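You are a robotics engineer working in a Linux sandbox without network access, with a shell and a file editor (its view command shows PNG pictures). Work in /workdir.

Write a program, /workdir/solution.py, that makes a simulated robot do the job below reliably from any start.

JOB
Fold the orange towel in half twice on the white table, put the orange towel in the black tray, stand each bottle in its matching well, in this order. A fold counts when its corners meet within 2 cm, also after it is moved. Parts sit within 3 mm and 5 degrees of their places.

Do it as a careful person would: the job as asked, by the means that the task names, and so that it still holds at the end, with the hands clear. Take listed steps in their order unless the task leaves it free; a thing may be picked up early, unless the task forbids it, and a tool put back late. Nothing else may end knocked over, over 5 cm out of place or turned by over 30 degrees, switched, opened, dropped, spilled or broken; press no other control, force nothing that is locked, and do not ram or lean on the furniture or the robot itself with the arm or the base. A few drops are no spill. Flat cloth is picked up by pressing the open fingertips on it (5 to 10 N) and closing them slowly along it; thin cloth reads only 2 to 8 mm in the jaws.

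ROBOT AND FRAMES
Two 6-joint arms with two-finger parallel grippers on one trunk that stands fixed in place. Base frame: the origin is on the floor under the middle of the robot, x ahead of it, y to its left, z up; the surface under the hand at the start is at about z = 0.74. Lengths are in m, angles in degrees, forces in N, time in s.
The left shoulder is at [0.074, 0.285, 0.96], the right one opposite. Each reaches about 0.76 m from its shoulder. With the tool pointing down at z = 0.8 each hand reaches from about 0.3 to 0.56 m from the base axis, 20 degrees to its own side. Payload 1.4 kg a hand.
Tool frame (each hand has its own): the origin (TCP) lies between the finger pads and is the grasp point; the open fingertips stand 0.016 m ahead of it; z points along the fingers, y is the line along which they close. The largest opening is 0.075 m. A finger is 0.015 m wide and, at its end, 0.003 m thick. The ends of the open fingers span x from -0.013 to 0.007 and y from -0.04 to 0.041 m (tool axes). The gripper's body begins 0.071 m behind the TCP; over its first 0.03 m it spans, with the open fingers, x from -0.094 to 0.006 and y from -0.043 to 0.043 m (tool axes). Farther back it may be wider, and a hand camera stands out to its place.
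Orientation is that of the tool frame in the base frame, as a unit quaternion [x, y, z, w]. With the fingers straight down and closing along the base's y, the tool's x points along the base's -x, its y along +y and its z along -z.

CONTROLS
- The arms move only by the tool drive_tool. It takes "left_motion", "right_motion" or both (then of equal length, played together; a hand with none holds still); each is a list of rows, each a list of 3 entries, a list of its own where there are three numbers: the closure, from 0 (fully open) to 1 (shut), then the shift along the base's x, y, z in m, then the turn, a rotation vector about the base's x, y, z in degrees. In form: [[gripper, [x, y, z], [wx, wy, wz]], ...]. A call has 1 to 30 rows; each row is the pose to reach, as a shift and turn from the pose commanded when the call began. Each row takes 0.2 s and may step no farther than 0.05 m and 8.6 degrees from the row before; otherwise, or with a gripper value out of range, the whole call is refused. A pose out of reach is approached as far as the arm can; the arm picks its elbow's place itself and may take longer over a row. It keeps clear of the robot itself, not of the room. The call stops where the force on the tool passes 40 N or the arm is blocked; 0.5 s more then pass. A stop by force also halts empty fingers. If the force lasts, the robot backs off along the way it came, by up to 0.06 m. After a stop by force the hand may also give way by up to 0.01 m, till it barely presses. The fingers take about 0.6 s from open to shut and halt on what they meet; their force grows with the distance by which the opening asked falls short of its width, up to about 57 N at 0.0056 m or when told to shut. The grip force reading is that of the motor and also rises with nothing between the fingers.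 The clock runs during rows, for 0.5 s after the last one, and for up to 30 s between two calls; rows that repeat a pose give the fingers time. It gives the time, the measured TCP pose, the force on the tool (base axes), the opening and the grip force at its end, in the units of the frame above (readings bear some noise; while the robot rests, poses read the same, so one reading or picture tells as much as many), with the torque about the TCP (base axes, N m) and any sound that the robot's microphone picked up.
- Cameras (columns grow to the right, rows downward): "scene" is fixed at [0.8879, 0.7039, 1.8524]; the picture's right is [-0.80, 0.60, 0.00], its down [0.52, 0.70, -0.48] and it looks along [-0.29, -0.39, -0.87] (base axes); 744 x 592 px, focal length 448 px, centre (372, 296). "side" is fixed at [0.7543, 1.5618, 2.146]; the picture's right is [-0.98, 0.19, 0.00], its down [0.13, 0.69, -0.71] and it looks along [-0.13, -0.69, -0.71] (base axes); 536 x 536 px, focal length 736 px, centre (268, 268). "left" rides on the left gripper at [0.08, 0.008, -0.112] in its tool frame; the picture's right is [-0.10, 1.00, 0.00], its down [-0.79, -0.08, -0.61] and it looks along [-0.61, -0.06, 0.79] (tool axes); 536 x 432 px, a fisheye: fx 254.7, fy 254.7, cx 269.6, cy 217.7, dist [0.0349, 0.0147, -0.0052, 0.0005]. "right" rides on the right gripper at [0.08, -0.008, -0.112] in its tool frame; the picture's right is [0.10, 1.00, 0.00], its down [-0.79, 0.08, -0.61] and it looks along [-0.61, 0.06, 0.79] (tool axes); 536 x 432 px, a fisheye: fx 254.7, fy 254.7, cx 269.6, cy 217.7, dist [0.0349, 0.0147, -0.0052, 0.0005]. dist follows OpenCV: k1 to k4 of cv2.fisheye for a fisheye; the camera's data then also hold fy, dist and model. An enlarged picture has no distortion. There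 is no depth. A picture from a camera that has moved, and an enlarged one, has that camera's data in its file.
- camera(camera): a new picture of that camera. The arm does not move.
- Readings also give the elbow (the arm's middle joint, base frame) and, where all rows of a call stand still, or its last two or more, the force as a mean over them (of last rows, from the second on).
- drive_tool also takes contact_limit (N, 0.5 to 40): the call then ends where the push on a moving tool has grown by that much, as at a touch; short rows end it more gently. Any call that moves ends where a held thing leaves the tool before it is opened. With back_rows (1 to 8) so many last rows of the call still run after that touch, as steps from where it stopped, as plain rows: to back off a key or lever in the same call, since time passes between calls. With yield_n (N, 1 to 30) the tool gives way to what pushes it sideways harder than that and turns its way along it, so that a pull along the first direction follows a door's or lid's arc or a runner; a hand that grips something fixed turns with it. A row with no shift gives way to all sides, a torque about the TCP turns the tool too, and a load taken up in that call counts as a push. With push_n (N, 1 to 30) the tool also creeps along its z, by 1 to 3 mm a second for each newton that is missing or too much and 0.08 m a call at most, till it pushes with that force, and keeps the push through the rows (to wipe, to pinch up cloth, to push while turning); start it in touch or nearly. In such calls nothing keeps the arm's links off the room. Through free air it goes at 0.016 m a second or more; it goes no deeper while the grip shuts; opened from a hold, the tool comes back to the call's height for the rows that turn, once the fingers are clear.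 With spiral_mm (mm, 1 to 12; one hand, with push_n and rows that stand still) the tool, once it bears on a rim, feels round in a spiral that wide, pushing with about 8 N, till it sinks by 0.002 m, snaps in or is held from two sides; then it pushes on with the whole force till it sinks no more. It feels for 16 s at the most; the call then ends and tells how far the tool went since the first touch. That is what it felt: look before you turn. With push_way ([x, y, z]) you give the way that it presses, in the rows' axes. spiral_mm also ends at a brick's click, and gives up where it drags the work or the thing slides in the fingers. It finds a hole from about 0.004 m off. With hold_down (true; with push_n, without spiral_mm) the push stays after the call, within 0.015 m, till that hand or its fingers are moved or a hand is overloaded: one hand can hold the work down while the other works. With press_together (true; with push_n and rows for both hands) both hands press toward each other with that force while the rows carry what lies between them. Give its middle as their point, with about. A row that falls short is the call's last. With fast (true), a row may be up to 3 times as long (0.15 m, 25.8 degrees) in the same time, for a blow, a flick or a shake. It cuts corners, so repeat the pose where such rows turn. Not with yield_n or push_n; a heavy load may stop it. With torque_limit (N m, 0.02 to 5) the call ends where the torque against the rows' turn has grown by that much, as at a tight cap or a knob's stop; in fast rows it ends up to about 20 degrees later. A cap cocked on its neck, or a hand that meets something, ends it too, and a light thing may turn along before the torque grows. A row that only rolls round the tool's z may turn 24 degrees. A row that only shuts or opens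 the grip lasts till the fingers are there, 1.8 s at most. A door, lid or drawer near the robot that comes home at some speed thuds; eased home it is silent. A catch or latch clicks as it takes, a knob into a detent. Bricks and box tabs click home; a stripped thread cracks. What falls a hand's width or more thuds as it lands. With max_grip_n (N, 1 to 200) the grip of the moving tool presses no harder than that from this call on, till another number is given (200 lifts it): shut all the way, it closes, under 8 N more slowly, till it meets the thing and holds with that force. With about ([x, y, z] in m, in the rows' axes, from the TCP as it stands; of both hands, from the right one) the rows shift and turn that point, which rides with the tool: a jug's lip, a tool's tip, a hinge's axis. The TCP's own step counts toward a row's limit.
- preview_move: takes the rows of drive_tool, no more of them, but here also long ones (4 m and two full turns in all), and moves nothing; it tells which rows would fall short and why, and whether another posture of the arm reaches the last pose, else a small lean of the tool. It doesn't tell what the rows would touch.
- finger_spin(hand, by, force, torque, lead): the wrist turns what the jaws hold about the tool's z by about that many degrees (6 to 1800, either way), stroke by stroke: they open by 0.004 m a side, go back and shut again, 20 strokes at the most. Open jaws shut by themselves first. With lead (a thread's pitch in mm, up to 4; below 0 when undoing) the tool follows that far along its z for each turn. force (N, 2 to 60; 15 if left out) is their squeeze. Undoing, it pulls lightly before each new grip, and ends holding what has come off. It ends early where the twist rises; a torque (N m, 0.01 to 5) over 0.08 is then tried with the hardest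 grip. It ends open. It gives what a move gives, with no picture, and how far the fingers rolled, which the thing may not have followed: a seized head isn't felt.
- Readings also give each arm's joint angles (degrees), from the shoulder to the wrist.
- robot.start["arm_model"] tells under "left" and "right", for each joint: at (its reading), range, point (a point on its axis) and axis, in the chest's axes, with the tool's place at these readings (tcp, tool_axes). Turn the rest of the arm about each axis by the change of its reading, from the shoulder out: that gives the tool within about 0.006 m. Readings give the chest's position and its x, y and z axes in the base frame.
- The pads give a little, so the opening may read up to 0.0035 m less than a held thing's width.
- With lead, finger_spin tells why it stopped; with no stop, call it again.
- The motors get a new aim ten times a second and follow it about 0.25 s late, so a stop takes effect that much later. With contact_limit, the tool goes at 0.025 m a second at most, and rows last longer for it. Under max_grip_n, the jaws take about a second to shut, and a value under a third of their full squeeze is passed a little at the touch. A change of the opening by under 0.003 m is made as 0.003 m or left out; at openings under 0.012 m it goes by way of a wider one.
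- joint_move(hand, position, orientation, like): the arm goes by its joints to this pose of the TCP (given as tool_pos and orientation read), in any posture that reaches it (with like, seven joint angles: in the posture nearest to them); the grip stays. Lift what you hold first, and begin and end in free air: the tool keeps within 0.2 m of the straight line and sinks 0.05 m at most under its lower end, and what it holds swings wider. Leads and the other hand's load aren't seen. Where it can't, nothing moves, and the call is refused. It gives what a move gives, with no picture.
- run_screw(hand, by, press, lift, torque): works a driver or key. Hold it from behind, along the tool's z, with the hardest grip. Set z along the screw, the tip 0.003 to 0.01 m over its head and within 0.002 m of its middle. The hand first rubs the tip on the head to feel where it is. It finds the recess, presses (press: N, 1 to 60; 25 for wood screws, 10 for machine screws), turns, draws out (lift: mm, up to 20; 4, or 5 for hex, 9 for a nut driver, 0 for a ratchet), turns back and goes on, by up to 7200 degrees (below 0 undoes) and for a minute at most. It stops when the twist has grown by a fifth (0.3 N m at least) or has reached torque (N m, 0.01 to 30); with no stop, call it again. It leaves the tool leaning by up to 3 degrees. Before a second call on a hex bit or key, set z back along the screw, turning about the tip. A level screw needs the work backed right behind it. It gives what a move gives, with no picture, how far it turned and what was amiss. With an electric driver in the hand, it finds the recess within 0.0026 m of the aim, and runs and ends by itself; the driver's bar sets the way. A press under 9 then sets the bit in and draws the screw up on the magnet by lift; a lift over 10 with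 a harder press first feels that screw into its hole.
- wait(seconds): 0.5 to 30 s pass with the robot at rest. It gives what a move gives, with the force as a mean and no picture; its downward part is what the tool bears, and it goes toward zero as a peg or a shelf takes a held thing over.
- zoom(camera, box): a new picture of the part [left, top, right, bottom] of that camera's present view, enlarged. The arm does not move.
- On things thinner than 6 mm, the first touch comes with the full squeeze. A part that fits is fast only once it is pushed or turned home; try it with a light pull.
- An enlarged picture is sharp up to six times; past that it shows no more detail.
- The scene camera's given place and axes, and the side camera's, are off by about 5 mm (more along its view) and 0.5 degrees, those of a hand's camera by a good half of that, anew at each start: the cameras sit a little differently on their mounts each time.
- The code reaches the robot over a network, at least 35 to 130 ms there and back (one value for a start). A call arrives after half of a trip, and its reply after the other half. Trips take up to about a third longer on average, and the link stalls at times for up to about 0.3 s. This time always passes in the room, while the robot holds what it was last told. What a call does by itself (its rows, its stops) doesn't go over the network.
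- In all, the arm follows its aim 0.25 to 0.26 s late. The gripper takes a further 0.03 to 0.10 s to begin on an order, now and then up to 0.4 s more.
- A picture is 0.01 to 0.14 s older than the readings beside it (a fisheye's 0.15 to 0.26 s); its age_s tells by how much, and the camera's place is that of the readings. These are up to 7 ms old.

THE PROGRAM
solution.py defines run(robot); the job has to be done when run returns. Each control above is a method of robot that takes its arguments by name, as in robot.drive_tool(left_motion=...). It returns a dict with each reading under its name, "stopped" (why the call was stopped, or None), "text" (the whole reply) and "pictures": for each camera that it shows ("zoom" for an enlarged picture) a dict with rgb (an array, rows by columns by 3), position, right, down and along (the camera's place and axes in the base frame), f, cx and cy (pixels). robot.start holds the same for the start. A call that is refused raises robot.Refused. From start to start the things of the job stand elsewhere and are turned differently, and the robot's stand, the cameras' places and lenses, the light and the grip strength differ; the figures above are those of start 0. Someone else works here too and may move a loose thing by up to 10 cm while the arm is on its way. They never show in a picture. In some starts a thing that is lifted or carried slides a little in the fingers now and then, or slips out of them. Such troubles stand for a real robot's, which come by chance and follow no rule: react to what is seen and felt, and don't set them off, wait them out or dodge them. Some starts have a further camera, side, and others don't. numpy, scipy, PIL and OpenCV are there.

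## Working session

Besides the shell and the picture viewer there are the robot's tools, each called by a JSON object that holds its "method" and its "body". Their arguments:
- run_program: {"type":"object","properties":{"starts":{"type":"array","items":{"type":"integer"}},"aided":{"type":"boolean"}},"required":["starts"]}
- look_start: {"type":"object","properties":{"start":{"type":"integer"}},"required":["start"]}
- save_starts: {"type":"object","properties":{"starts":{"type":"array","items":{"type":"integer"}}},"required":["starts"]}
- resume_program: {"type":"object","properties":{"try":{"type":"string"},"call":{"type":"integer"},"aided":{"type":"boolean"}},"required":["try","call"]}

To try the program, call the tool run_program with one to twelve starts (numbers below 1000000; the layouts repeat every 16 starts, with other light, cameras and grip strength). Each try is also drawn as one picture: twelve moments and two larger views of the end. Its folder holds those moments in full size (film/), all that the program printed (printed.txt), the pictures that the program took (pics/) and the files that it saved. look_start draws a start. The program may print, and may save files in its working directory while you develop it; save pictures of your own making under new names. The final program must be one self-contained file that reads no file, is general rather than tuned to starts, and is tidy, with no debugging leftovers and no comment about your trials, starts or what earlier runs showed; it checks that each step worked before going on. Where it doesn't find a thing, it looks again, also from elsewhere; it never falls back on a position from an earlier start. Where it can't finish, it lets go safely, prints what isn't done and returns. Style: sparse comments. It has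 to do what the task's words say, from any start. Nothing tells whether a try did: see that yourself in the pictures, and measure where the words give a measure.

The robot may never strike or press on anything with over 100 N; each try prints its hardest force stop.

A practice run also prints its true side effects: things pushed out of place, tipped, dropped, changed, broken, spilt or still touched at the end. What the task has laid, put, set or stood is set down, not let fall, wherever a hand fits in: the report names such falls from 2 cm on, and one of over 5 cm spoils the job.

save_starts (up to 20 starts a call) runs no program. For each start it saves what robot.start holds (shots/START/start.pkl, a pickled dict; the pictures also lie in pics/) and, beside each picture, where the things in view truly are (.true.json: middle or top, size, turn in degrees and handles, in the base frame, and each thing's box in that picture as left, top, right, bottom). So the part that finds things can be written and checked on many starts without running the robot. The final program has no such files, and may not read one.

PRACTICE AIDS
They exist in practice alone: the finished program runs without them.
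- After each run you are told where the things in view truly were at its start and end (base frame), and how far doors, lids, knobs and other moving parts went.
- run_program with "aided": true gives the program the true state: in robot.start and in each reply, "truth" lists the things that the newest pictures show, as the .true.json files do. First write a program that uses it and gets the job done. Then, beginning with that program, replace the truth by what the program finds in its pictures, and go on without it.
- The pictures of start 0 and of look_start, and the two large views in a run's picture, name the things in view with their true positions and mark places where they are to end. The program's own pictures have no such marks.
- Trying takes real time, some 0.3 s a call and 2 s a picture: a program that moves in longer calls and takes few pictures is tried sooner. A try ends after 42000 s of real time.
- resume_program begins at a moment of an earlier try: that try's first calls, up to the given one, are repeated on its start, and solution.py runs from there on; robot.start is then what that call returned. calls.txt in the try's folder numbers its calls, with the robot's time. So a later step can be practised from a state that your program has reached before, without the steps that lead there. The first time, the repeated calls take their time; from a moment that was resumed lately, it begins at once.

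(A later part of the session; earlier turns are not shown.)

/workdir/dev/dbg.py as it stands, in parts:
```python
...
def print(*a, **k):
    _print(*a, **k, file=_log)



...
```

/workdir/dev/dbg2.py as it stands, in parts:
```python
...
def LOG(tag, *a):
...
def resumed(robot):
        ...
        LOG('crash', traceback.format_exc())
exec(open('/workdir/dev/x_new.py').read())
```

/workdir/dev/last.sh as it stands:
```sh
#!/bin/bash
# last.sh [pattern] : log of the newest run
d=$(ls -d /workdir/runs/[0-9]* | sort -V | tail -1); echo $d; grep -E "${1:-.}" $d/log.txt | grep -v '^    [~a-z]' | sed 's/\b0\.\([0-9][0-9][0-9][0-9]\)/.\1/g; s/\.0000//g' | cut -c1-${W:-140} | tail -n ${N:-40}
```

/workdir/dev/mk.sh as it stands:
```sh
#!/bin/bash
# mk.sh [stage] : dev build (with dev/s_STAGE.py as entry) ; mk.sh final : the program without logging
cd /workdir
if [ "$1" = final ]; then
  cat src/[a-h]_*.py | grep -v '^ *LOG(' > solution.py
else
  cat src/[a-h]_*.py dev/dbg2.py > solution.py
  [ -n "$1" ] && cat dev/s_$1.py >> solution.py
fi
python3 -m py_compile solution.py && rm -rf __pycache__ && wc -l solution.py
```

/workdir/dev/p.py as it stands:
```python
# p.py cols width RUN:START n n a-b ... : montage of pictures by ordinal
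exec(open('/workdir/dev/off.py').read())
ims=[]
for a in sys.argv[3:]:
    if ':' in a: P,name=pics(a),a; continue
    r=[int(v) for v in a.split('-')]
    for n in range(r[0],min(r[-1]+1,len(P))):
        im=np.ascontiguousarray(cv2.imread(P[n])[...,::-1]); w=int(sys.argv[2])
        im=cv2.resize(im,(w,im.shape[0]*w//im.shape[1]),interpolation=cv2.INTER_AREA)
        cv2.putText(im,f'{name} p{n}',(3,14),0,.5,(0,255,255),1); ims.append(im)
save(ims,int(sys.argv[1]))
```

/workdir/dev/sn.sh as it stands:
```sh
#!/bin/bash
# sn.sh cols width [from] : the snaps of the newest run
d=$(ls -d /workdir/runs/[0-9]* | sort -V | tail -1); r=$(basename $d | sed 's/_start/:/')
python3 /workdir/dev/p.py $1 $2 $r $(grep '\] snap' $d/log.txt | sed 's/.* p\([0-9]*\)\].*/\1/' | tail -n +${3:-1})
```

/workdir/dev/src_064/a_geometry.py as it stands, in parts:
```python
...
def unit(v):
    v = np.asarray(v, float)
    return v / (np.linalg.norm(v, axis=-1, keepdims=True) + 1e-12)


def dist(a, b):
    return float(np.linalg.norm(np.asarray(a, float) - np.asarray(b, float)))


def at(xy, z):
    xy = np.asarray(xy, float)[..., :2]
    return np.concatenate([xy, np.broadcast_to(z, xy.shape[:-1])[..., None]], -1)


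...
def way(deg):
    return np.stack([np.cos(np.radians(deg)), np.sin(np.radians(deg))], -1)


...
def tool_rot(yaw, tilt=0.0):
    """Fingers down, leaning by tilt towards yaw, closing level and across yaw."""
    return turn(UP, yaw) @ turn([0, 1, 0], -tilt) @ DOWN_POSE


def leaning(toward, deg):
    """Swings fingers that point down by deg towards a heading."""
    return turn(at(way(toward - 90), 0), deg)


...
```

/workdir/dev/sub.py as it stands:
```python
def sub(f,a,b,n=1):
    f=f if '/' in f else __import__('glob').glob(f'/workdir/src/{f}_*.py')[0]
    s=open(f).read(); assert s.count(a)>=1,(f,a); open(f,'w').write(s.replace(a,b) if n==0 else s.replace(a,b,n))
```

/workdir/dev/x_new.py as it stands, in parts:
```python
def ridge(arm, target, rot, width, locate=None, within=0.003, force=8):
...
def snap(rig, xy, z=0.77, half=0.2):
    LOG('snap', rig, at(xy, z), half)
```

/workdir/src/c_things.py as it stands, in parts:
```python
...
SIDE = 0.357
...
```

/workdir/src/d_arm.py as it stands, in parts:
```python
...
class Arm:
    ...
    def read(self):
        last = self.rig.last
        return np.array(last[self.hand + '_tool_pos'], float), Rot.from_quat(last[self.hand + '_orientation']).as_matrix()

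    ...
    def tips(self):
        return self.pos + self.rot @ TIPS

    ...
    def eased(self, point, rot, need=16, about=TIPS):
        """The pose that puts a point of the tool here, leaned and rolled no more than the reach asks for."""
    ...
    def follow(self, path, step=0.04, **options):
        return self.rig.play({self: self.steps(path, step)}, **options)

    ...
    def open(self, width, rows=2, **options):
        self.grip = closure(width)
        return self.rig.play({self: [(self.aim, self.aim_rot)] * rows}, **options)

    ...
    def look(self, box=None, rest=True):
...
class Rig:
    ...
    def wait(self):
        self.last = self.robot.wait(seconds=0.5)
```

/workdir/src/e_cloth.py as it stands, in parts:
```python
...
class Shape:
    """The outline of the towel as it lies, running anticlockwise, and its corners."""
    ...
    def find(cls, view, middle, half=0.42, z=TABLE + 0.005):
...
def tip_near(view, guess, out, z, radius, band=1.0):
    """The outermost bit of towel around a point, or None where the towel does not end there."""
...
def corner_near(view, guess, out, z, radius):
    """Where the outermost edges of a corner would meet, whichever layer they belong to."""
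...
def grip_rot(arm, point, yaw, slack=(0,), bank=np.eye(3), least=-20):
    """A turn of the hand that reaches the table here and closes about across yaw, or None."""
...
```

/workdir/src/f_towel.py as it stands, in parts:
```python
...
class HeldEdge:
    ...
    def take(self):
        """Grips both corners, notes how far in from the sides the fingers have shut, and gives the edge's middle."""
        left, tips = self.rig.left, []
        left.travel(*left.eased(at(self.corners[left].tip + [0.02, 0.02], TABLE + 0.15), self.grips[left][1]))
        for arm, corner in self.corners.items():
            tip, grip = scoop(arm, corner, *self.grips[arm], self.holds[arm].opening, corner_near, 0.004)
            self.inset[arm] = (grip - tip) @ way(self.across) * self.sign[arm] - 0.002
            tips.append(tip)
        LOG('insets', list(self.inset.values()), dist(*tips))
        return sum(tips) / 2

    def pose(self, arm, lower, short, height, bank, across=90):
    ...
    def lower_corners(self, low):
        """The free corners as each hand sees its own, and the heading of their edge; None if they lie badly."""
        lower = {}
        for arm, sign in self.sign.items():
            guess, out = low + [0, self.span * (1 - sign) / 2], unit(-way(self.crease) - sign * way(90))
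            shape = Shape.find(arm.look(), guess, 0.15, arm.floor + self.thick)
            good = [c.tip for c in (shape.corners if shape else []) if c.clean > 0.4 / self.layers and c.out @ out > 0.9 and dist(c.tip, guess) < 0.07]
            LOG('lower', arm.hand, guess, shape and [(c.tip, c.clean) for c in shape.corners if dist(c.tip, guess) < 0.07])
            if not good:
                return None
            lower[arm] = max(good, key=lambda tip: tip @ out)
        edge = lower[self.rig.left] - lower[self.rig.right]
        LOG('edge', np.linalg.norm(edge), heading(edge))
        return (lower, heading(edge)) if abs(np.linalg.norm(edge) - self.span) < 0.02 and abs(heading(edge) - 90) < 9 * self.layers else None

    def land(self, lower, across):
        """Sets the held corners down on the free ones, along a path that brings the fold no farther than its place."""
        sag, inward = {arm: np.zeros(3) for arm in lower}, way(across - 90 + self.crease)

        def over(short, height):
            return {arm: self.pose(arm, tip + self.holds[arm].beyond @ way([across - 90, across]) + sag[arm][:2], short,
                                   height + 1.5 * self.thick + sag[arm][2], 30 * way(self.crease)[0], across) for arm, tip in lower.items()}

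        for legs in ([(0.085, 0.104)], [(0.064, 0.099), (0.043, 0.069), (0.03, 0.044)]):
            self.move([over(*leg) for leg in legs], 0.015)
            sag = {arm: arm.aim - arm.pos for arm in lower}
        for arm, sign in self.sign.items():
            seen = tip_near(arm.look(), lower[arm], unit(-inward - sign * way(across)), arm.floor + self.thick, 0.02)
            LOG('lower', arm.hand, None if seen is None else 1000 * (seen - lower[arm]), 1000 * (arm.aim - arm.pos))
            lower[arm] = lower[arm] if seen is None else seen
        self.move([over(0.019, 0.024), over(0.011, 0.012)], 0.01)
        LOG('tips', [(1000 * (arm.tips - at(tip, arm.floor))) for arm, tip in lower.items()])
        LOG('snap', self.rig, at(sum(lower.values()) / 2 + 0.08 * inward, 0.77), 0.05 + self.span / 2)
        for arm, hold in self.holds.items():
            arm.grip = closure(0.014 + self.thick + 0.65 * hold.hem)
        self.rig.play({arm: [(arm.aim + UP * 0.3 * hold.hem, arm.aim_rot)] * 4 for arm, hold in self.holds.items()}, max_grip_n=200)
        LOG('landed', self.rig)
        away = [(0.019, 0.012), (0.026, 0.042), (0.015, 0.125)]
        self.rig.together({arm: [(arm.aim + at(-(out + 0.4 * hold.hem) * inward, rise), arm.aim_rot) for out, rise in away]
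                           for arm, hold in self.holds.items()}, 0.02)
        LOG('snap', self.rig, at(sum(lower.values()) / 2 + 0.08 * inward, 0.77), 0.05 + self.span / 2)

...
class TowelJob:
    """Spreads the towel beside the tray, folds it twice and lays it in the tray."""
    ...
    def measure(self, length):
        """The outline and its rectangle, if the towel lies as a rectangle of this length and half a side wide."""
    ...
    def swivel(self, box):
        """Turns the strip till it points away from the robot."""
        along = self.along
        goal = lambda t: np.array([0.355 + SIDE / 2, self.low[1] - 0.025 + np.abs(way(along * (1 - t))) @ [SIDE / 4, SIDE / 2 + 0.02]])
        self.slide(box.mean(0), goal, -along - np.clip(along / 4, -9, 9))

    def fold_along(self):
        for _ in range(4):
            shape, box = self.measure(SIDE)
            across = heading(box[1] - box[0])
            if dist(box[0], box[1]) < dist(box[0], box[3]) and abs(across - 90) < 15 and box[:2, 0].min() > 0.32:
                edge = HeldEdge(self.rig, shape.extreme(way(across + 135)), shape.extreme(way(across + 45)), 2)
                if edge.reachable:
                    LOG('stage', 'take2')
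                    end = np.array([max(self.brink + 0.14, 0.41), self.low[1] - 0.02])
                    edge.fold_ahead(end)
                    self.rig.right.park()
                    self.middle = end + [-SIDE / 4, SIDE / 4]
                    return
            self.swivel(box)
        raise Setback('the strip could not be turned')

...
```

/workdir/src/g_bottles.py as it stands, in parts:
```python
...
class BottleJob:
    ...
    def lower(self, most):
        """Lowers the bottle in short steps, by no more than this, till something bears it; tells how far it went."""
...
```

View /tmp/m.png

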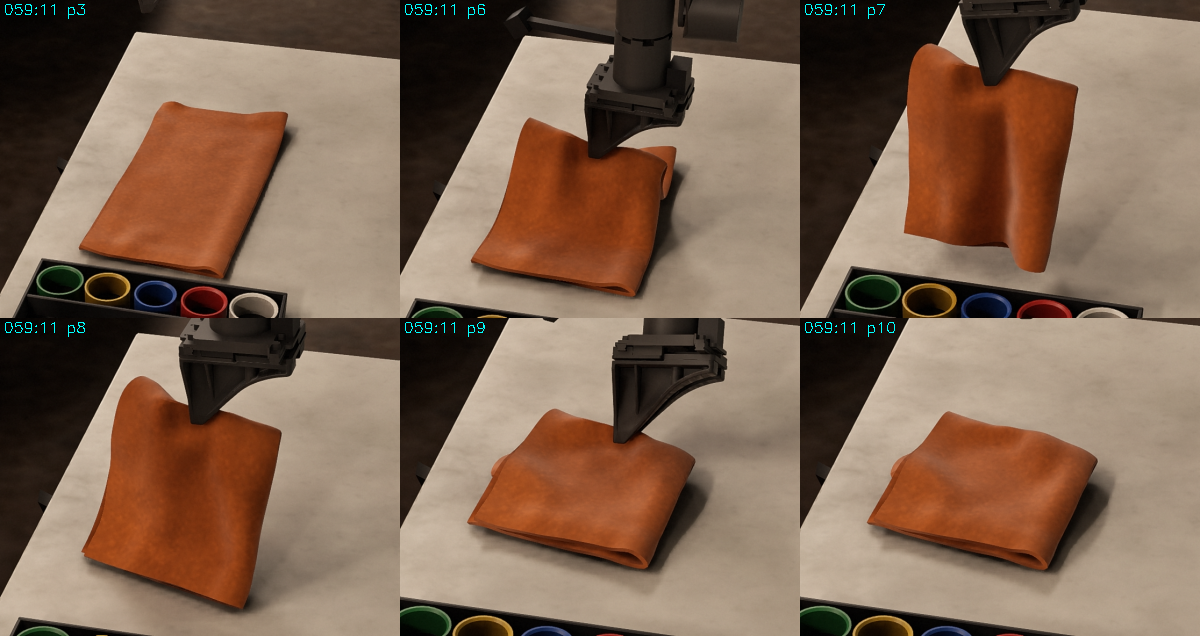

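```bash
cd /workdir; cat > dev/s_d3.py <<'E'
exec(open('/workdir/dev/x_new.py').read())


def stage(robot):
    rig, tray = resumed(robot)
    job, arm = TowelJob(rig, tray), rig.left
    job.middle = job.low + [0.11, 0.18]
    shape, box = job.measure(SIDE)
    centre, across = box.mean(0), job.along
    u = way(across)
    def locate(view, z):
        s = Shape.find(view, centre, 0.3, z + 0.007)
        r = (s.rim[~s.hidden] - centre) @ u
        near = np.abs((s.rim[~s.hidden] - centre) @ way(across - 90)) < 0.06
        ends = [np.median(r[near & (r * k > 0.13)]) for k in (1, -1)]
        LOG('ends', ends)
        return centre + u * np.mean(ends) - 0.01 * way(across - 90) if np.isfinite(ends).all() else None
    rot = grip_rot(arm, centre, across - 90)
    p = ridge(arm, centre, rot, 0.066, locate)
    arm.follow([arm.eased(at(p, arm.floor + h), rot) for h in (0.1, 0.21)], 0.03)
    rig.wait(); snap(rig, p, 0.85, 0.15)
    LOG('floor', arm.floor, arm.width, tray.middle)
E
dev/mk.sh d3; grep -n "stage\|oblong" runs/064_start11/log.txt | head
```

```text
1913 solution.py
3:[6 p2] stage fold1
23:[53 p14] stage fold2
25:[56 p15] oblong (0.1877 0.3651) 0.9489 84.5235
29:[67 p18] oblong (0.1795 0.3674) 0.9308 91.1660
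31:[68 p19] stage take2
53:[120 p33] stage stow
55:[126 p35] oblong (0.1876 0.1926) 0.9411 94.9542
```

{"method": "resume_program", "body": {"try": "064_start11", "call": 249, "aided": true}}

```text
start 11: the program ran to its end; ended at 384 s after 19 calls; force stops 0; side effects: pk towel is still touched; picture: runs/071_start11/film.png
truly, at the start (base frame, m): orange towel middle [0.482, 0.33, 0.759], its own corners [[0.441, 0.406, 0.744], [0.368, 0.296, 0.743], [0.646, 0.242, 0.745], [0.479, 0.433, 0.747]], 32% lying open; white table top [0.65, 0.115, 0.74], turned -90.0 degrees; black tray top [0.47, -0.108, 0.744], turned -90.0 degrees; glaze bottle middle [0.496, -0.403, 0.795], turned -163.0 degrees; polish bottle middle [0.49, -0.294, 0.795], turned -110.0 degrees; sealant bottle middle [0.338, -0.301, 0.79], turned 148.0 degrees; compound bottle middle [0.413, -0.314, 0.79], turned 54.0 degrees; wax bottle middle [0.42, -0.432, 0.785], turned 91.0 degrees; black tray middle [0.47, -0.075, 0.755], turned -90.0 degrees
truly, at the end (base frame, m): orange towel middle [0.476, 0.309, 0.876], its own corners [[0.405, 0.335, 0.784], [0.417, 0.29, 0.794], [0.41, 0.306, 0.771], [0.408, 0.32, 0.771]], 8% lying open; white table top [0.65, 0.115, 0.74], turned -90.0 degrees; black tray top [0.47, -0.108, 0.744], turned -90.0 degrees; glaze bottle middle [0.496, -0.403, 0.795], turned -163.0 degrees; polish bottle middle [0.49, -0.294, 0.795], turned -110.0 degrees; sealant bottle middle [0.338, -0.301, 0.79], turned 148.0 degrees; compound bottle middle [0.413, -0.314, 0.79], turned 54.0 degrees; wax bottle middle [0.42, -0.432, 0.785], turned 91.0 degrees; black tray middle [0.47, -0.075, 0.755], turned -90.0 degrees
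```

```bash
cd /workdir; dev/last.sh; tail -3 runs/071_start11/calls.txt | cut -c1-100; dev/sn.sh 2 500
```

```text
/workdir/runs/071_start11
[3 p1] shape .5110  (((402 494) (366 146) (365 135) (395 491)) .5200)
[3 p1] oblong (.1873 .3657) .9511 84.3812
[4 p2] snap (365 135 743) (1 11 11) (395 491 745) (7 3 6)
[8 p3] ends (.1817 -.1774)
[8 p3] hover left [-9.7  3.1]
[12 p4] ends (.1784 -.1730)
[12 p4] touch left floor .7427 miss [-0.1  1.8] False (.3000 .1000 6.2000)
[14 p4] closed [1.2918 .1419 0.199 ]
[15 p4] held left .0115
[18 p5] snap ALL 46 (408 320 771) ((2 -14 0) (-3 15 13) (9 -29 23))
[18 p5] floor .7427 .0113 [ .4813 -.0754  0.77  ]
[18 p5] end 383.7000
266 382.5 s drive_tool
267 383.7 s wait
268 383.9 s zoom
```

View /tmp/m.png

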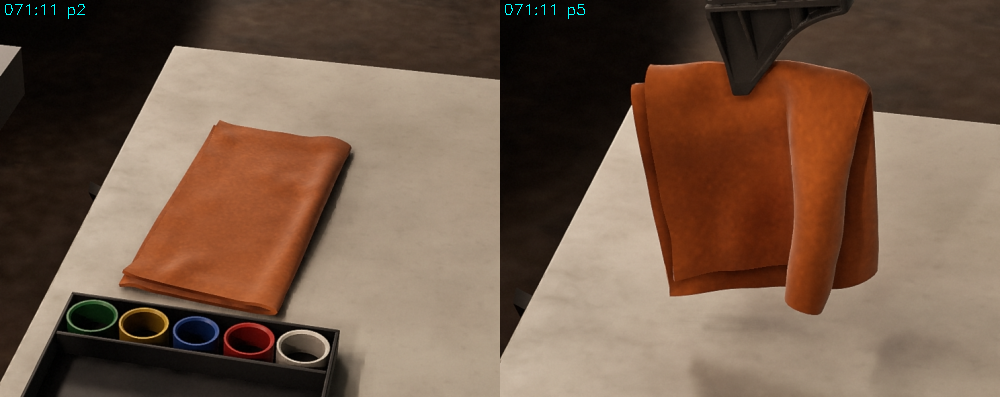

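```bash
cd /workdir; cat > dev/s_d4.py <<'E'
exec(open('/workdir/dev/x_new.py').read())


def stage(robot):
    rig, tray = resumed(robot)
    job, arm = TowelJob(rig, tray), rig.left
    arm.grip, arm.floor = 1.0, 0.7427
    x = tray.middle[0] - 0.01
    def move(*legs, step=0.03, **k):
        arm.follow([arm.eased(np.array([x, y, arm.floor + h]), leaning(90, b) @ tool_rot(0)) for y, h, b in legs], step, **k)
    def shot(dy=0):
        snap(rig, arm.tips[:2] + [0, dy], max(0.76, arm.tips[2] - 0.08), 0.16)
    w = tray.middle[1] + 0.083
    move((w - 0.07, 0.225, 0), (w - 0.07, 0.185, 0)); shot()
    move((w + 0.0, 0.18, -10), (w + 0.05, 0.165, -20)); shot(-0.04)
    move((w + 0.13, 0.12, -35)); shot(-0.07)
    move((w + 0.2, 0.075, -45), (w + 0.28, 0.04, -50), (w + 0.31, 0.022, -50), step=0.02); shot(-0.08)
    arm.open(0.035, max_grip_n=200)
    move((w + 0.34, 0.04, -50), (w + 0.34, 0.16, -10))
    snap(rig, [x, w + 0.23], 0.76, 0.13)
E
dev/mk.sh d4
```

```text
1911 solution.py
```

{"method": "resume_program", "body": {"try": "071_start11", "call": 267, "aided": true}}

```text
start 11: the program ran to its end; ended at 399 s after 12 calls; force stops 0; side effects: none; picture: runs/072_start11/film.png
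truly, at the start (base frame, m): orange towel middle [0.482, 0.33, 0.759], its own corners [[0.441, 0.406, 0.744], [0.368, 0.296, 0.743], [0.646, 0.242, 0.745], [0.479, 0.433, 0.747]], 32% lying open; white table top [0.65, 0.115, 0.74], turned -90.0 degrees; black tray top [0.47, -0.108, 0.744], turned -90.0 degrees; glaze bottle middle [0.496, -0.403, 0.795], turned -163.0 degrees; polish bottle middle [0.49, -0.294, 0.795], turned -110.0 degrees; sealant bottle middle [0.338, -0.301, 0.79], turned 148.0 degrees; compound bottle middle [0.413, -0.314, 0.79], turned 54.0 degrees; wax bottle middle [0.42, -0.432, 0.785], turned 91.0 degrees; black tray middle [0.47, -0.075, 0.755], turned -90.0 degrees
truly, at the end (base frame, m): orange towel middle [0.47, 0.24, 0.753], its own corners [[0.382, 0.166, 0.743], [0.403, 0.158, 0.764], [0.391, 0.143, 0.748], [0.389, 0.147, 0.743]], 26% lying open; white table top [0.65, 0.115, 0.74], turned -90.0 degrees; black tray top [0.47, -0.108, 0.744], turned -90.0 degrees; glaze bottle middle [0.496, -0.403, 0.795], turned -163.0 degrees; polish bottle middle [0.49, -0.294, 0.795], turned -110.0 degrees; sealant bottle middle [0.338, -0.301, 0.79], turned 148.0 degrees; compound bottle middle [0.413, -0.314, 0.79], turned 54.0 degrees; wax bottle middle [0.42, -0.432, 0.785], turned 91.0 degrees; black tray middle [0.47, -0.075, 0.755], turned -90.0 degrees
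```

```bash
cd /workdir; dev/last.sh; dev/sn.sh 3 420
```

```text
/workdir/runs/072_start11
[2 p1] snap ALL 51 (432 -47 747) ((-1 -15 0) (-13 -1 5) (2 -50 24))
[4 p2] snap ALL 29 (388 -10 747) ((2 -6 1) (-6 9 12) (16 -10 24))
[6 p3] snap ALL 24 (381 27 773) ((-6 19 1) (2 -4 4) (14 9 20))
[8 p4] snap ALL 25 (383 166 743) ((7 -19 0) (9 -23 5) (20 -7 21))
[11 p5] snap ALL 25 (382 166 743) ((7 -19 0) (9 -23 5) (21 -8 21))
[11 p5] end 398.8000
```

View /tmp/m.png

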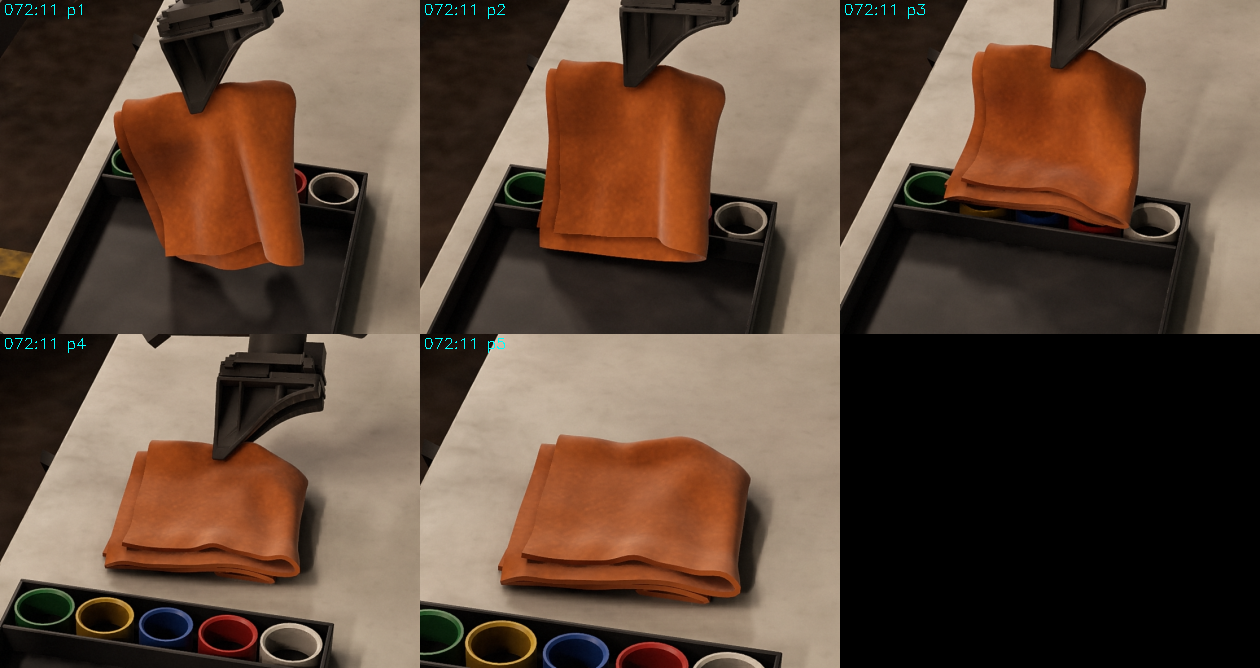

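```bash
cd /workdir; python3 - <<'E'
exec(open('dev/sub.py').read())
sub('f',"self.low[1] - 0.025 + np.abs(way","self.low[1] + np.abs(way")
sub('f',"end = np.array([max(self.brink + 0.14, 0.41), self.low[1] - 0.02])","end = np.array([max(self.brink + 0.14, 0.41), self.low[1]])")
sub('f',"if c.clean > 0.4 / self.layers and c.out @ out > 0.9 and dist(c.tip, guess) < 0.07]","if (c.clean > 0.4 or self.layers > 1) and c.out @ out > 0.85 and dist(c.tip, guess) < 0.07]")
sub('f',"seen = tip_near(arm.look(), lower[arm], unit(-inward - sign * way(across)), arm.floor + self.thick, 0.02)","seen = corner_near(arm.look(), lower[arm], unit(-inward - sign * way(across)), arm.floor + self.thick, 0.025)")
sub('f',"        LOG('insets', list(self.inset.values()), dist(*tips))\n","        LOG('insets', list(self.inset.values()), dist(*tips))\n        LOG('snap', self.rig, at(sum(tips) / 2, 0.77), 0.04 + self.span / 2)\n")
E
dev/mk.sh tw
```

```text
1906 solution.py
```

{"method": "run_program", "body": {"starts": [0,2,3,4,5,7,8,13], "aided": true}}

```text
start 0: the program ran to its end; ended at 371 s after 263 calls; force stops 0; side effects: none; picture: runs/073_start0/film.png
truly, at the start (base frame, m): orange towel middle [0.423, 0.229, 0.76], its own corners [[0.398, 0.278, 0.743], [0.293, 0.218, 0.743], [0.557, 0.095, 0.746], [0.434, 0.325, 0.747]], 35% lying open; white table top [0.55, 0.065, 0.74], turned -90.0 degrees; black tray top [0.37, -0.158, 0.744], turned -90.0 degrees; glaze bottle middle [0.266, -0.332, 0.795], turned 4.0 degrees; polish bottle middle [0.383, -0.345, 0.795], turned -53.0 degrees; sealant bottle middle [0.661, -0.224, 0.79], turned -32.0 degrees; compound bottle middle [0.274, -0.435, 0.79], turned 103.0 degrees; wax bottle middle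 [0.682, -0.352, 0.785], turned -171.0 degrees; black tray middle [0.37, -0.125, 0.755], turned -90.0 degrees
truly, at the end (base frame, m): orange towel middle [0.384, -0.165, 0.757], its own corners [[0.473, -0.08, 0.747], [0.48, -0.097, 0.753], [0.478, -0.092, 0.757], [0.461, -0.085, 0.771]], 26% lying open; white table top [0.55, 0.065, 0.74], turned -90.0 degrees; black tray top [0.37, -0.158, 0.744], turned -90.0 degrees; glaze bottle middle [0.266, -0.332, 0.795], turned 4.0 degrees; polish bottle middle [0.383, -0.345, 0.795], turned -53.0 degrees; sealant bottle middle [0.661, -0.224, 0.79], turned -32.0 degrees; compound bottle middle [0.274, -0.435, 0.79], turned 103.0 degrees; wax bottle middle [0.682, -0.352, 0.785], turned -171.0 degrees; black tray middle [0.37, -0.125, 0.755], turned -90.0 degrees

start 2: the program ran to its end; ended at 174 s after 124 calls; force stops 0; side effects: pk towel is still touched; picture: runs/073_start2/film.png
truly, at the start (base frame, m): orange towel middle [0.401, 0.299, 0.761], its own corners [[0.381, 0.376, 0.743], [0.305, 0.28, 0.743], [0.555, 0.202, 0.746], [0.42, 0.399, 0.753]], 31% lying open; white table top [0.5, 0.165, 0.74], turned -90.0 degrees; black tray top [0.32, -0.058, 0.744], turned -90.0 degrees; glaze bottle middle [0.23, -0.24, 0.795], turned -153.0 degrees; polish bottle middle [0.319, -0.304, 0.795], turned 35.0 degrees; sealant bottle middle [0.592, -0.2, 0.79], turned -62.0 degrees; compound bottle middle [0.459, -0.337, 0.79], turned 74.0 degrees; wax bottle middle [0.611, -0.043, 0.785], turned -3.0 degrees; black tray middle [0.32, -0.025, 0.755], turned -90.0 degrees; timing belt middle [0.38, -0.685, 0.751], turned 0.0 degrees; brown kit box lid flap middle [0.335, -0.791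, 0.741], turned to 0.0 degrees (shut 90.0, open 0.0)
truly, at the end (base frame, m): orange towel middle [0.467, 0.389, 0.774], its own corners [[0.457, 0.524, 0.803], [0.434, 0.192, 0.867], [0.354, 0.263, 0.743], [0.467, 0.604, 0.743]], 40% lying open; white table top [0.5, 0.165, 0.74], turned -90.0 degrees; black tray top [0.32, -0.058, 0.744], turned -90.0 degrees; glaze bottle middle [0.23, -0.24, 0.795], turned -153.0 degrees; polish bottle middle [0.319, -0.304, 0.795], turned 35.0 degrees; sealant bottle middle [0.592, -0.2, 0.79], turned -62.0 degrees; compound bottle middle [0.459, -0.337, 0.79], turned 74.0 degrees; wax bottle middle [0.611, -0.043, 0.785], turned -3.0 degrees; black tray middle [0.32, -0.025, 0.755], turned -90.0 degrees
truly, parts that move: brown kit box lid flap turns from 90 (shut) to 0 (open) degrees: 0 at the start, 0 to 0 on the way, 0 at the end

start 3: the program ran to its end; ended at 459 s after 325 calls; force stops 1, the hardest at 40 N; side effects: none; picture: runs/073_start3/film.png
truly, at the start (base frame, m): orange towel middle [0.486, 0.254, 0.76], its own corners [[0.396, 0.308, 0.743], [0.38, 0.19, 0.743], [0.67, 0.215, 0.745], [0.472, 0.356, 0.745]], 33% lying open; white table top [0.6, 0.065, 0.74], turned -90.0 degrees; black tray top [0.42, -0.158, 0.744], turned -90.0 degrees; glaze bottle middle [0.506, -0.456, 0.795], turned -60.0 degrees; polish bottle middle [0.4, -0.483, 0.795], turned 138.0 degrees; sealant bottle middle [0.682, -0.286, 0.79], turned 160.0 degrees; compound bottle middle [0.368, -0.352, 0.79], turned 158.0 degrees; wax bottle middle [0.59, -0.333, 0.785], turned 37.0 degrees; black tray middle [0.42, -0.125, 0.755], turned -90.0 degrees; timing belt middle [0.48, -0.785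, 0.751], turned 0.0 degrees; brown kit box lid flap middle [0.435, -0.891, 0.741], turned to 0.0 degrees (shut 90.0, open 0.0)
truly, at the end (base frame, m): orange towel middle [0.426, -0.158, 0.757], its own corners [[0.513, -0.087, 0.752], [0.52, -0.076, 0.761], [0.499, -0.077, 0.773], [0.503, -0.068, 0.75]], 26% lying open; white table top [0.6, 0.065, 0.74], turned -90.0 degrees; black tray top [0.42, -0.158, 0.744], turned -90.0 degrees; glaze bottle middle [0.506, -0.456, 0.795], turned -60.0 degrees; polish bottle middle [0.4, -0.483, 0.795], turned 138.0 degrees; sealant bottle middle [0.682, -0.286, 0.79], turned 160.0 degrees; compound bottle middle [0.368, -0.352, 0.79], turned 158.0 degrees; wax bottle middle [0.59, -0.333, 0.785], turned 37.0 degrees; black tray middle [0.42, -0.125, 0.755], turned -90.0 degrees
truly, parts that move: brown kit box lid flap turns from 90 (shut) to 0 (open) degrees: 0 at the start, 0 to 0 on the way, 0 at the end

start 4: the program ran to its end; ended at 293 s after 200 calls; force stops 0; side effects: pk towel is still touched; picture: runs/073_start4/film.png
truly, at the start (base frame, m): orange towel middle [0.543, 0.241, 0.76], its own corners [[0.516, 0.29, 0.743], [0.416, 0.228, 0.743], [0.679, 0.142, 0.745], [0.58, 0.362, 0.744]], 34% lying open; white table top [0.65, 0.015, 0.74], turned -90.0 degrees; black tray top [0.47, -0.208, 0.744], turned -90.0 degrees; glaze bottle middle [0.37, -0.38, 0.795], turned -150.0 degrees; polish bottle middle [0.534, -0.501, 0.795], turned -34.0 degrees; sealant bottle middle [0.709, -0.353, 0.79], turned -66.0 degrees; compound bottle middle [0.383, -0.514, 0.79], turned -171.0 degrees; wax bottle middle [0.491, -0.424, 0.785], turned 53.0 degrees; black tray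 middle [0.47, -0.175, 0.755], turned -90.0 degrees
truly, at the end (base frame, m): orange towel middle [0.508, 0.196, 0.768], its own corners [[0.5, 0.381, 0.854], [0.496, 0.037, 0.858], [0.433, 0.004, 0.743], [0.399, 0.36, 0.744]], 50% lying open; white table top [0.65, 0.015, 0.74], turned -90.0 degrees; black tray top [0.47, -0.208, 0.744], turned -90.0 degrees; glaze bottle middle [0.37, -0.38, 0.795], turned -150.0 degrees; polish bottle middle [0.534, -0.501, 0.795], turned -34.0 degrees; sealant bottle middle [0.709, -0.353, 0.79], turned -66.0 degrees; compound bottle middle [0.383, -0.514, 0.79], turned -171.0 degrees; wax bottle middle [0.491, -0.424, 0.785], turned 53.0 degrees; black tray middle [0.47, -0.175, 0.755], turned -90.0 degrees

start 5: the program ran to its end; ended at 400 s after 280 calls; force stops 0; side effects: none; picture: runs/073_start5/film.png
truly, at the start (base frame, m): orange towel middle [0.368, 0.237, 0.761], its own corners [[0.336, 0.307, 0.743], [0.25, 0.215, 0.743], [0.524, 0.147, 0.746], [0.393, 0.35, 0.746]], 30% lying open; white table top [0.5, 0.015, 0.74], turned -90.0 degrees; black tray top [0.32, -0.208, 0.744], turned -90.0 degrees; glaze bottle middle [0.297, -0.411, 0.795], turned -22.0 degrees; polish bottle middle [0.202, -0.494, 0.795], turned -43.0 degrees; sealant bottle middle [0.614, -0.326, 0.79], turned 104.0 degrees; compound bottle middle [0.535, -0.355, 0.79], turned 24.0 degrees; wax bottle middle [0.464, -0.414, 0.785], turned -92.0 degrees; black tray middle [0.32, -0.175, 0.755], turned -90.0 degrees; timing belt middle [0.38, -0.835, 0.751], turned 0.0 degrees
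truly, at the end (base frame, m): orange towel middle [0.322, -0.212, 0.758], its own corners [[0.405, -0.134, 0.753], [0.415, -0.128, 0.759], [0.389, -0.125, 0.775], [0.399, -0.117, 0.747]], 27% lying open; white table top [0.5, 0.015, 0.74], turned -90.0 degrees; black tray top [0.32, -0.208, 0.744], turned -90.0 degrees; glaze bottle middle [0.297, -0.411, 0.795], turned -22.0 degrees; polish bottle middle [0.202, -0.494, 0.795], turned -43.0 degrees; sealant bottle middle [0.614, -0.326, 0.79], turned 104.0 degrees; compound bottle middle [0.535, -0.355, 0.79], turned 24.0 degrees; wax bottle middle [0.464, -0.414, 0.785], turned -92.0 degrees; black tray middle [0.32, -0.175, 0.755], turned -90.0 degrees

start 7: the program ran to its end; ended at 238 s after 167 calls; force stops 0; side effects: pk towel is still touched; picture: runs/073_start7/film.png
truly, at the start (base frame, m): orange towel middle [0.398, 0.407, 0.759], its own corners [[0.324, 0.462, 0.743], [0.294, 0.348, 0.743], [0.573, 0.357, 0.745], [0.408, 0.523, 0.743]], 31% lying open; white table top [0.55, 0.115, 0.74], turned -90.0 degrees; black tray top [0.37, -0.108, 0.744], turned -90.0 degrees; glaze bottle middle [0.327, -0.305, 0.795], turned 20.0 degrees; polish bottle middle [0.395, -0.37, 0.795], turned 10.0 degrees; sealant bottle middle [0.257, -0.414, 0.79], turned 83.0 degrees; compound bottle middle [0.481, -0.403, 0.79], turned 16.0 degrees; wax bottle middle [0.638, -0.307, 0.785], turned 86.0 degrees; black tray middle [0.37, -0.075, 0.755], turned -90.0 degrees
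truly, at the end (base frame, m): orange towel middle [0.422, 0.311, 0.752], its own corners [[0.355, 0.481, 0.749], [0.4, 0.149, 0.857], [0.31, 0.138, 0.743], [0.321, 0.495, 0.743]], 56% lying open; white table top [0.55, 0.115, 0.74], turned -90.0 degrees; black tray top [0.37, -0.108, 0.744], turned -90.0 degrees; glaze bottle middle [0.327, -0.305, 0.795], turned 20.0 degrees; polish bottle middle [0.395, -0.37, 0.795], turned 10.0 degrees; sealant bottle middle [0.257, -0.414, 0.79], turned 83.0 degrees; compound bottle middle [0.481, -0.403, 0.79], turned 16.0 degrees; wax bottle middle [0.638, -0.307, 0.785], turned 86.0 degrees; black tray middle [0.37, -0.075, 0.755], turned -90.0 degrees

start 8: the program ran to its end; ended at 265 s after 190 calls; force stops 0; side effects: pk towel is still touched; picture: runs/073_start8/film.png
truly, at the start (base frame, m): orange towel middle [0.514, 0.331, 0.757], its own corners [[0.42, 0.381, 0.743], [0.425, 0.267, 0.743], [0.696, 0.282, 0.746], [0.507, 0.446, 0.744]], 37% lying open; white table top [0.6, 0.165, 0.74], turned -90.0 degrees; black tray top [0.42, -0.058, 0.744], turned -90.0 degrees; glaze bottle middle [0.317, -0.303, 0.795], turned -42.0 degrees; polish bottle middle [0.559, -0.305, 0.795], turned 73.0 degrees; sealant bottle middle [0.497, -0.231, 0.79], turned 166.0 degrees; compound bottle middle [0.666, -0.306, 0.79], turned -68.0 degrees; wax bottle middle [0.35, -0.231, 0.785], turned 157.0 degrees; black tray middle [0.42, -0.025, 0.755], turned -90.0 degrees; timing belt middle [0.48, -0.685, 0.751], turned 0.0 degrees; brown kit box lid flap middle [0.435, -0.791, 0.741], turned to 0.0 degrees (shut 90.0, open 0.0)
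truly, at the end (base frame, m): orange towel middle [0.31, 0.261, 0.772], its own corners [[0.283, 0.358, 0.865], [0.278, 0.343, 0.836], [0.416, 0.353, 0.743], [0.42, 0.347, 0.75]], 29% lying open; white table top [0.6, 0.165, 0.74], turned -90.0 degrees; black tray top [0.42, -0.058, 0.744], turned -90.0 degrees; glaze bottle middle [0.317, -0.303, 0.795], turned -42.0 degrees; polish bottle middle [0.559, -0.305, 0.795], turned 73.0 degrees; sealant bottle middle [0.497, -0.231, 0.79], turned 166.0 degrees; compound bottle middle [0.666, -0.306, 0.79], turned -68.0 degrees; wax bottle middle [0.35, -0.231, 0.785], turned 157.0 degrees; black tray middle [0.42, -0.025, 0.755], turned -90.0 degrees
truly, parts that move: brown kit box lid flap turns from 90 (shut) to 0 (open) degrees: 0 at the start, 0 to 0 on the way, 0 at the end

start 13: the program ran to its end; ended at 394 s after 270 calls; force stops 0; side effects: none; picture: runs/073_start13/film.png
truly, at the start (base frame, m): orange towel middle [0.463, 0.168, 0.761], its own corners [[0.446, 0.237, 0.743], [0.363, 0.152, 0.743], [0.596, 0.103, 0.743], [0.467, 0.261, 0.757]], 29% lying open; white table top [0.65, 0.015, 0.74], turned -90.0 degrees; black tray top [0.47, -0.208, 0.744], turned -90.0 degrees; glaze bottle middle [0.339, -0.383, 0.795], turned 102.0 degrees; polish bottle middle [0.507, -0.378, 0.795], turned -86.0 degrees; sealant bottle middle [0.317, -0.462, 0.79], turned 25.0 degrees; compound bottle middle [0.4, -0.479, 0.79], turned -57.0 degrees; wax bottle middle [0.639, -0.391, 0.785], turned -43.0 degrees; black tray middle [0.47, -0.175, 0.755], turned -90.0 degrees
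truly, at the end (base frame, m): orange towel middle [0.47, -0.228, 0.757], its own corners [[0.555, -0.15, 0.747], [0.556, -0.135, 0.749], [0.556, -0.123, 0.752], [0.434, -0.282, 0.781]], 27% lying open; white table top [0.65, 0.015, 0.74], turned -90.0 degrees; black tray top [0.47, -0.208, 0.744], turned -90.0 degrees; glaze bottle middle [0.339, -0.383, 0.795], turned 102.0 degrees; polish bottle middle [0.507, -0.378, 0.795], turned -86.0 degrees; sealant bottle middle [0.317, -0.462, 0.79], turned 25.0 degrees; compound bottle middle [0.4, -0.479, 0.79], turned -57.0 degrees; wax bottle middle [0.639, -0.391, 0.785], turned -43.0 degrees; black tray middle [0.47, -0.175, 0.755], turned -90.0 degrees
```

```bash
cd /workdir; python3 dev/sum.py 073
```

```text
== 073_start0
  36/p11 fold_across: 35 L 67 NR 72
  81/p20 fold1:
  134/p34 fold_along: 51 (189 367) 945 91 (313 89 743) (3 9 11) (301 443 743) (8 8 7) slide 49 (187 368) 884 92 (357 280 743) (9 -3 11) (682 301 743) (10 -7 7)
  149/p39 take2: !180 fingers did not catch towe;
  219/p56 stow: 27 (189 194) 916 105 ALL 21 (399 268 743) ((8 -6 6) (3 -4 11) (-13 -6 30)) slide 27 (187 190) 928 90 ALL 20 (441 262 743) ((6 -8 6) (2 -4 10) (-13 -2 28)) ALL 22 (473 -80 747) ((7 -17 6) (5 -12 10) (-12 -5 24))
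== 073_start2
  36/p11 fold_across: 31 L 66 NR 87
  78/p19 fold1: !124 towel did not lie down str;
== 073_start3
  36/p11 fold_across: 33 L 64 NR 82 FR 84 NL 89 FL 99
  140/p29 fold1: !166 fingers did not catch towe;
  206/p45 fold_along: 52 (182 371) 943 85 (310 103 743) (-7 14 7) (346 458 745) (6 9 4) slide 51 (183 368) 925 90 (721 281 745) (9 -4 4) (375 291 743) (14 8 7)
  224/p51 take2:
  276/p65 stow: 27 (182 193) 934 97 ALL 27 (431 251 744) ((8 -4 4) (12 3 15) (-11 -12 25)) slide 26 (182 194) 928 91 ALL 26 (478 262 744) ((8 -4 4) (13 2 15) (-10 -10 23)) ALL 21 (503 -68 750) ((10 -19 2) (17 -8 11) (-4 -9 23))
== 073_start4
  36/p11 fold_across: 34 L 66 NR 89 NL 85 FR 94 NR 97 FL 97
  154/p31 fold1: !200 towel did not lie down str;
== 073_start5
  36/p11 fold_across: 30 L 65 NR 81 FL 94
  100/p23 fold1: !116 fingers did not catch towe;
  166/p39 fold_along: 51 (177 365) 950 93 (344 20 743) (-5 10 12) (330 377 743) (3 3 5) slide 50 (178 361) 937 95 (353 215 743) (10 7 12) (702 241 743) (3 -3 5)
  184/p45 take2:
  236/p59 stow: 27 (182 192) 931 97 ALL 26 (405 203 743) ((2 -4 5) (8 1 13) (-17 -7 32)) slide 27 (187 190) 924 90 ALL 25 (395 202 743) ((2 -3 5) (8 1 13) (-16 -5 31)) ALL 26 (399 -117 747) ((6 -17 6) (16 -11 12) (-10 -8 28))
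== 073_start7
  36/p11 fold_across: 31 L !46 towel is not where it was; 31 L 53 NR 86 FL 86
  107/p24 fold1: !123 fingers did not catch towe; !167 towel left fingers;
== 073_start8
  36/p11 fold_across: 37 L 63 NR 77
  79/p19 fold1:
  132/p33 fold_along: 51 (192 373) 925 96 (371 168 744) (-19 12 5) (320 519 743) (5 4 7) slide 50 (185 374) 894 90 (363 376 744) (347 16 6) (706 398 743) (-329 -4 2)
  147/p38 take2: !190 strip did not lie straight;
== 073_start13
  36/p11 fold_across: 29 L 59 NR 83 FL 88
  97/p21 fold1:
  153/p37 fold_along: 50 (204 359) 891 84 (381 84 743) (-31 32 2) (381 433 743) (18 2 0) slide 49 (204 371) 818 95 (353 205 743) (29 36 1) (676 252 743) (-10 17 0)
  168/p42 take2:
  220/p56 stow: 27 (190 194) 918 112 (451 198 743) (-88 -153 31) (442 217 743) (-4 5 12) slide 27 (189 196) 917 88 (547 183 743) (-145 -99 30) (548 204 743) (-2 7 11) (555 -150 747) (-121 -132 34) (556 -135 749) (0 12 3)
```

```bash
cd /workdir; cat > dev/snaps.sh <<'E'
#!/bin/bash
# snaps.sh RUN cols width FROMSTAGE i,j,k starts... : chosen snaps (counted from a stage, negative from the next) of several starts
run=$1; cols=$2; w=$3; st=$4; idx=$5; shift 5; args=""
for s in "$@"; do args="$args $run:$s $(python3 - <<P
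import re
L=open('/workdir/runs/${run}_start$s/log.txt').read().split('stage $st')[1].split('] stage ')[0]
n=re.findall(r' p(\d+)\] snap',L)
print(*[n[i] for i in ($idx,) if -len(n)<=i<len(n)])
P
)"; done
python3 /workdir/dev/p.py $cols $w $args
E
chmod +x dev/snaps.sh; for s in 0 3 5; do sed -n '/stage take2/,/stage stow/p' runs/073_start$s/log.txt | grep -E 'held|insets|snap|edge|tips' | cut -c1-120; done; dev/snaps.sh 073 4 380 take2 0,1,2,3 0 3 5
```

```text
[165 p42] held right 0.0040
[179 p45] call left  [ 9.7 -2.1 11.2] 2.2000 stopped in row 8 (left hand): the held thing left the tool; the commanded p
[180 p45] held left 0.0123
[198 p48] held left 0.0065
[198 p48] insets (0.0289 0.0335) 0.1772
[199 p49] snap (369 263 764) (-4 0 33) (680 305 743) (6 -7 7)
[202 p50] snap (236 242 941) (0 0 34) (406 262 743) (6 -7 7)
[207 p52] edge 0.1811 103.1474
[214 p54] tips ([-13.2  30.9  32.2] [-38.9 -42.7  21.1])
[215 p55] snap ALL 48 (399 267 743) ((7 -6 7) (-39 -18 20) (-21 -12 48))
[218 p56] snap ALL 21 (399 268 743) ((8 -6 6) (3 -4 11) (-13 -6 30))
[240 p54] held right 0.0036
[255 p57] held left 0.0053
[255 p57] insets (0.0308 0.0299) 0.1586
[256 p58] snap (726 279 749) (-326 -5 13) (718 283 745) (-330 -1 24)
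[259 p59] snap (436 247 745) (8 -4 4) (264 252 941) (-11 8 9)
[264 p61] edge 0.1752 94.3696
[271 p63] tips ([-12.   41.7  31.2] [-40.9 -38.1  22.2])
[272 p64] snap ALL 48 (431 249 745) ((8 -3 3) (-34 -12 18) (-40 -6 31))
[275 p65] snap ALL 27 (431 251 744) ((8 -4 4) (12 3 15) (-11 -12 25))
[200 p48] held right 0.0042
[215 p51] held left 0.0084
[215 p51] insets (0.0301 0.0351) 0.1647
[216 p52] snap (370 207 766) (-2 -5 27) (678 254 743) (2 -3 6)
[219 p53] snap (242 193 943) (0 -4 27) (405 202 743) (2 -3 6)
[224 p55] edge 0.1869 101.5586
[231 p57] tips ([-14.9  37.5  27.1] [-37.4 -47.2  21.6])
[232 p58] snap ALL 51 (405 203 743) ((2 -4 6) (-48 -16 20) (-32 -17 45))
[235 p59] snap ALL 26 (405 203 743) ((2 -4 5) (8 1 13) (-17 -7 31))
```

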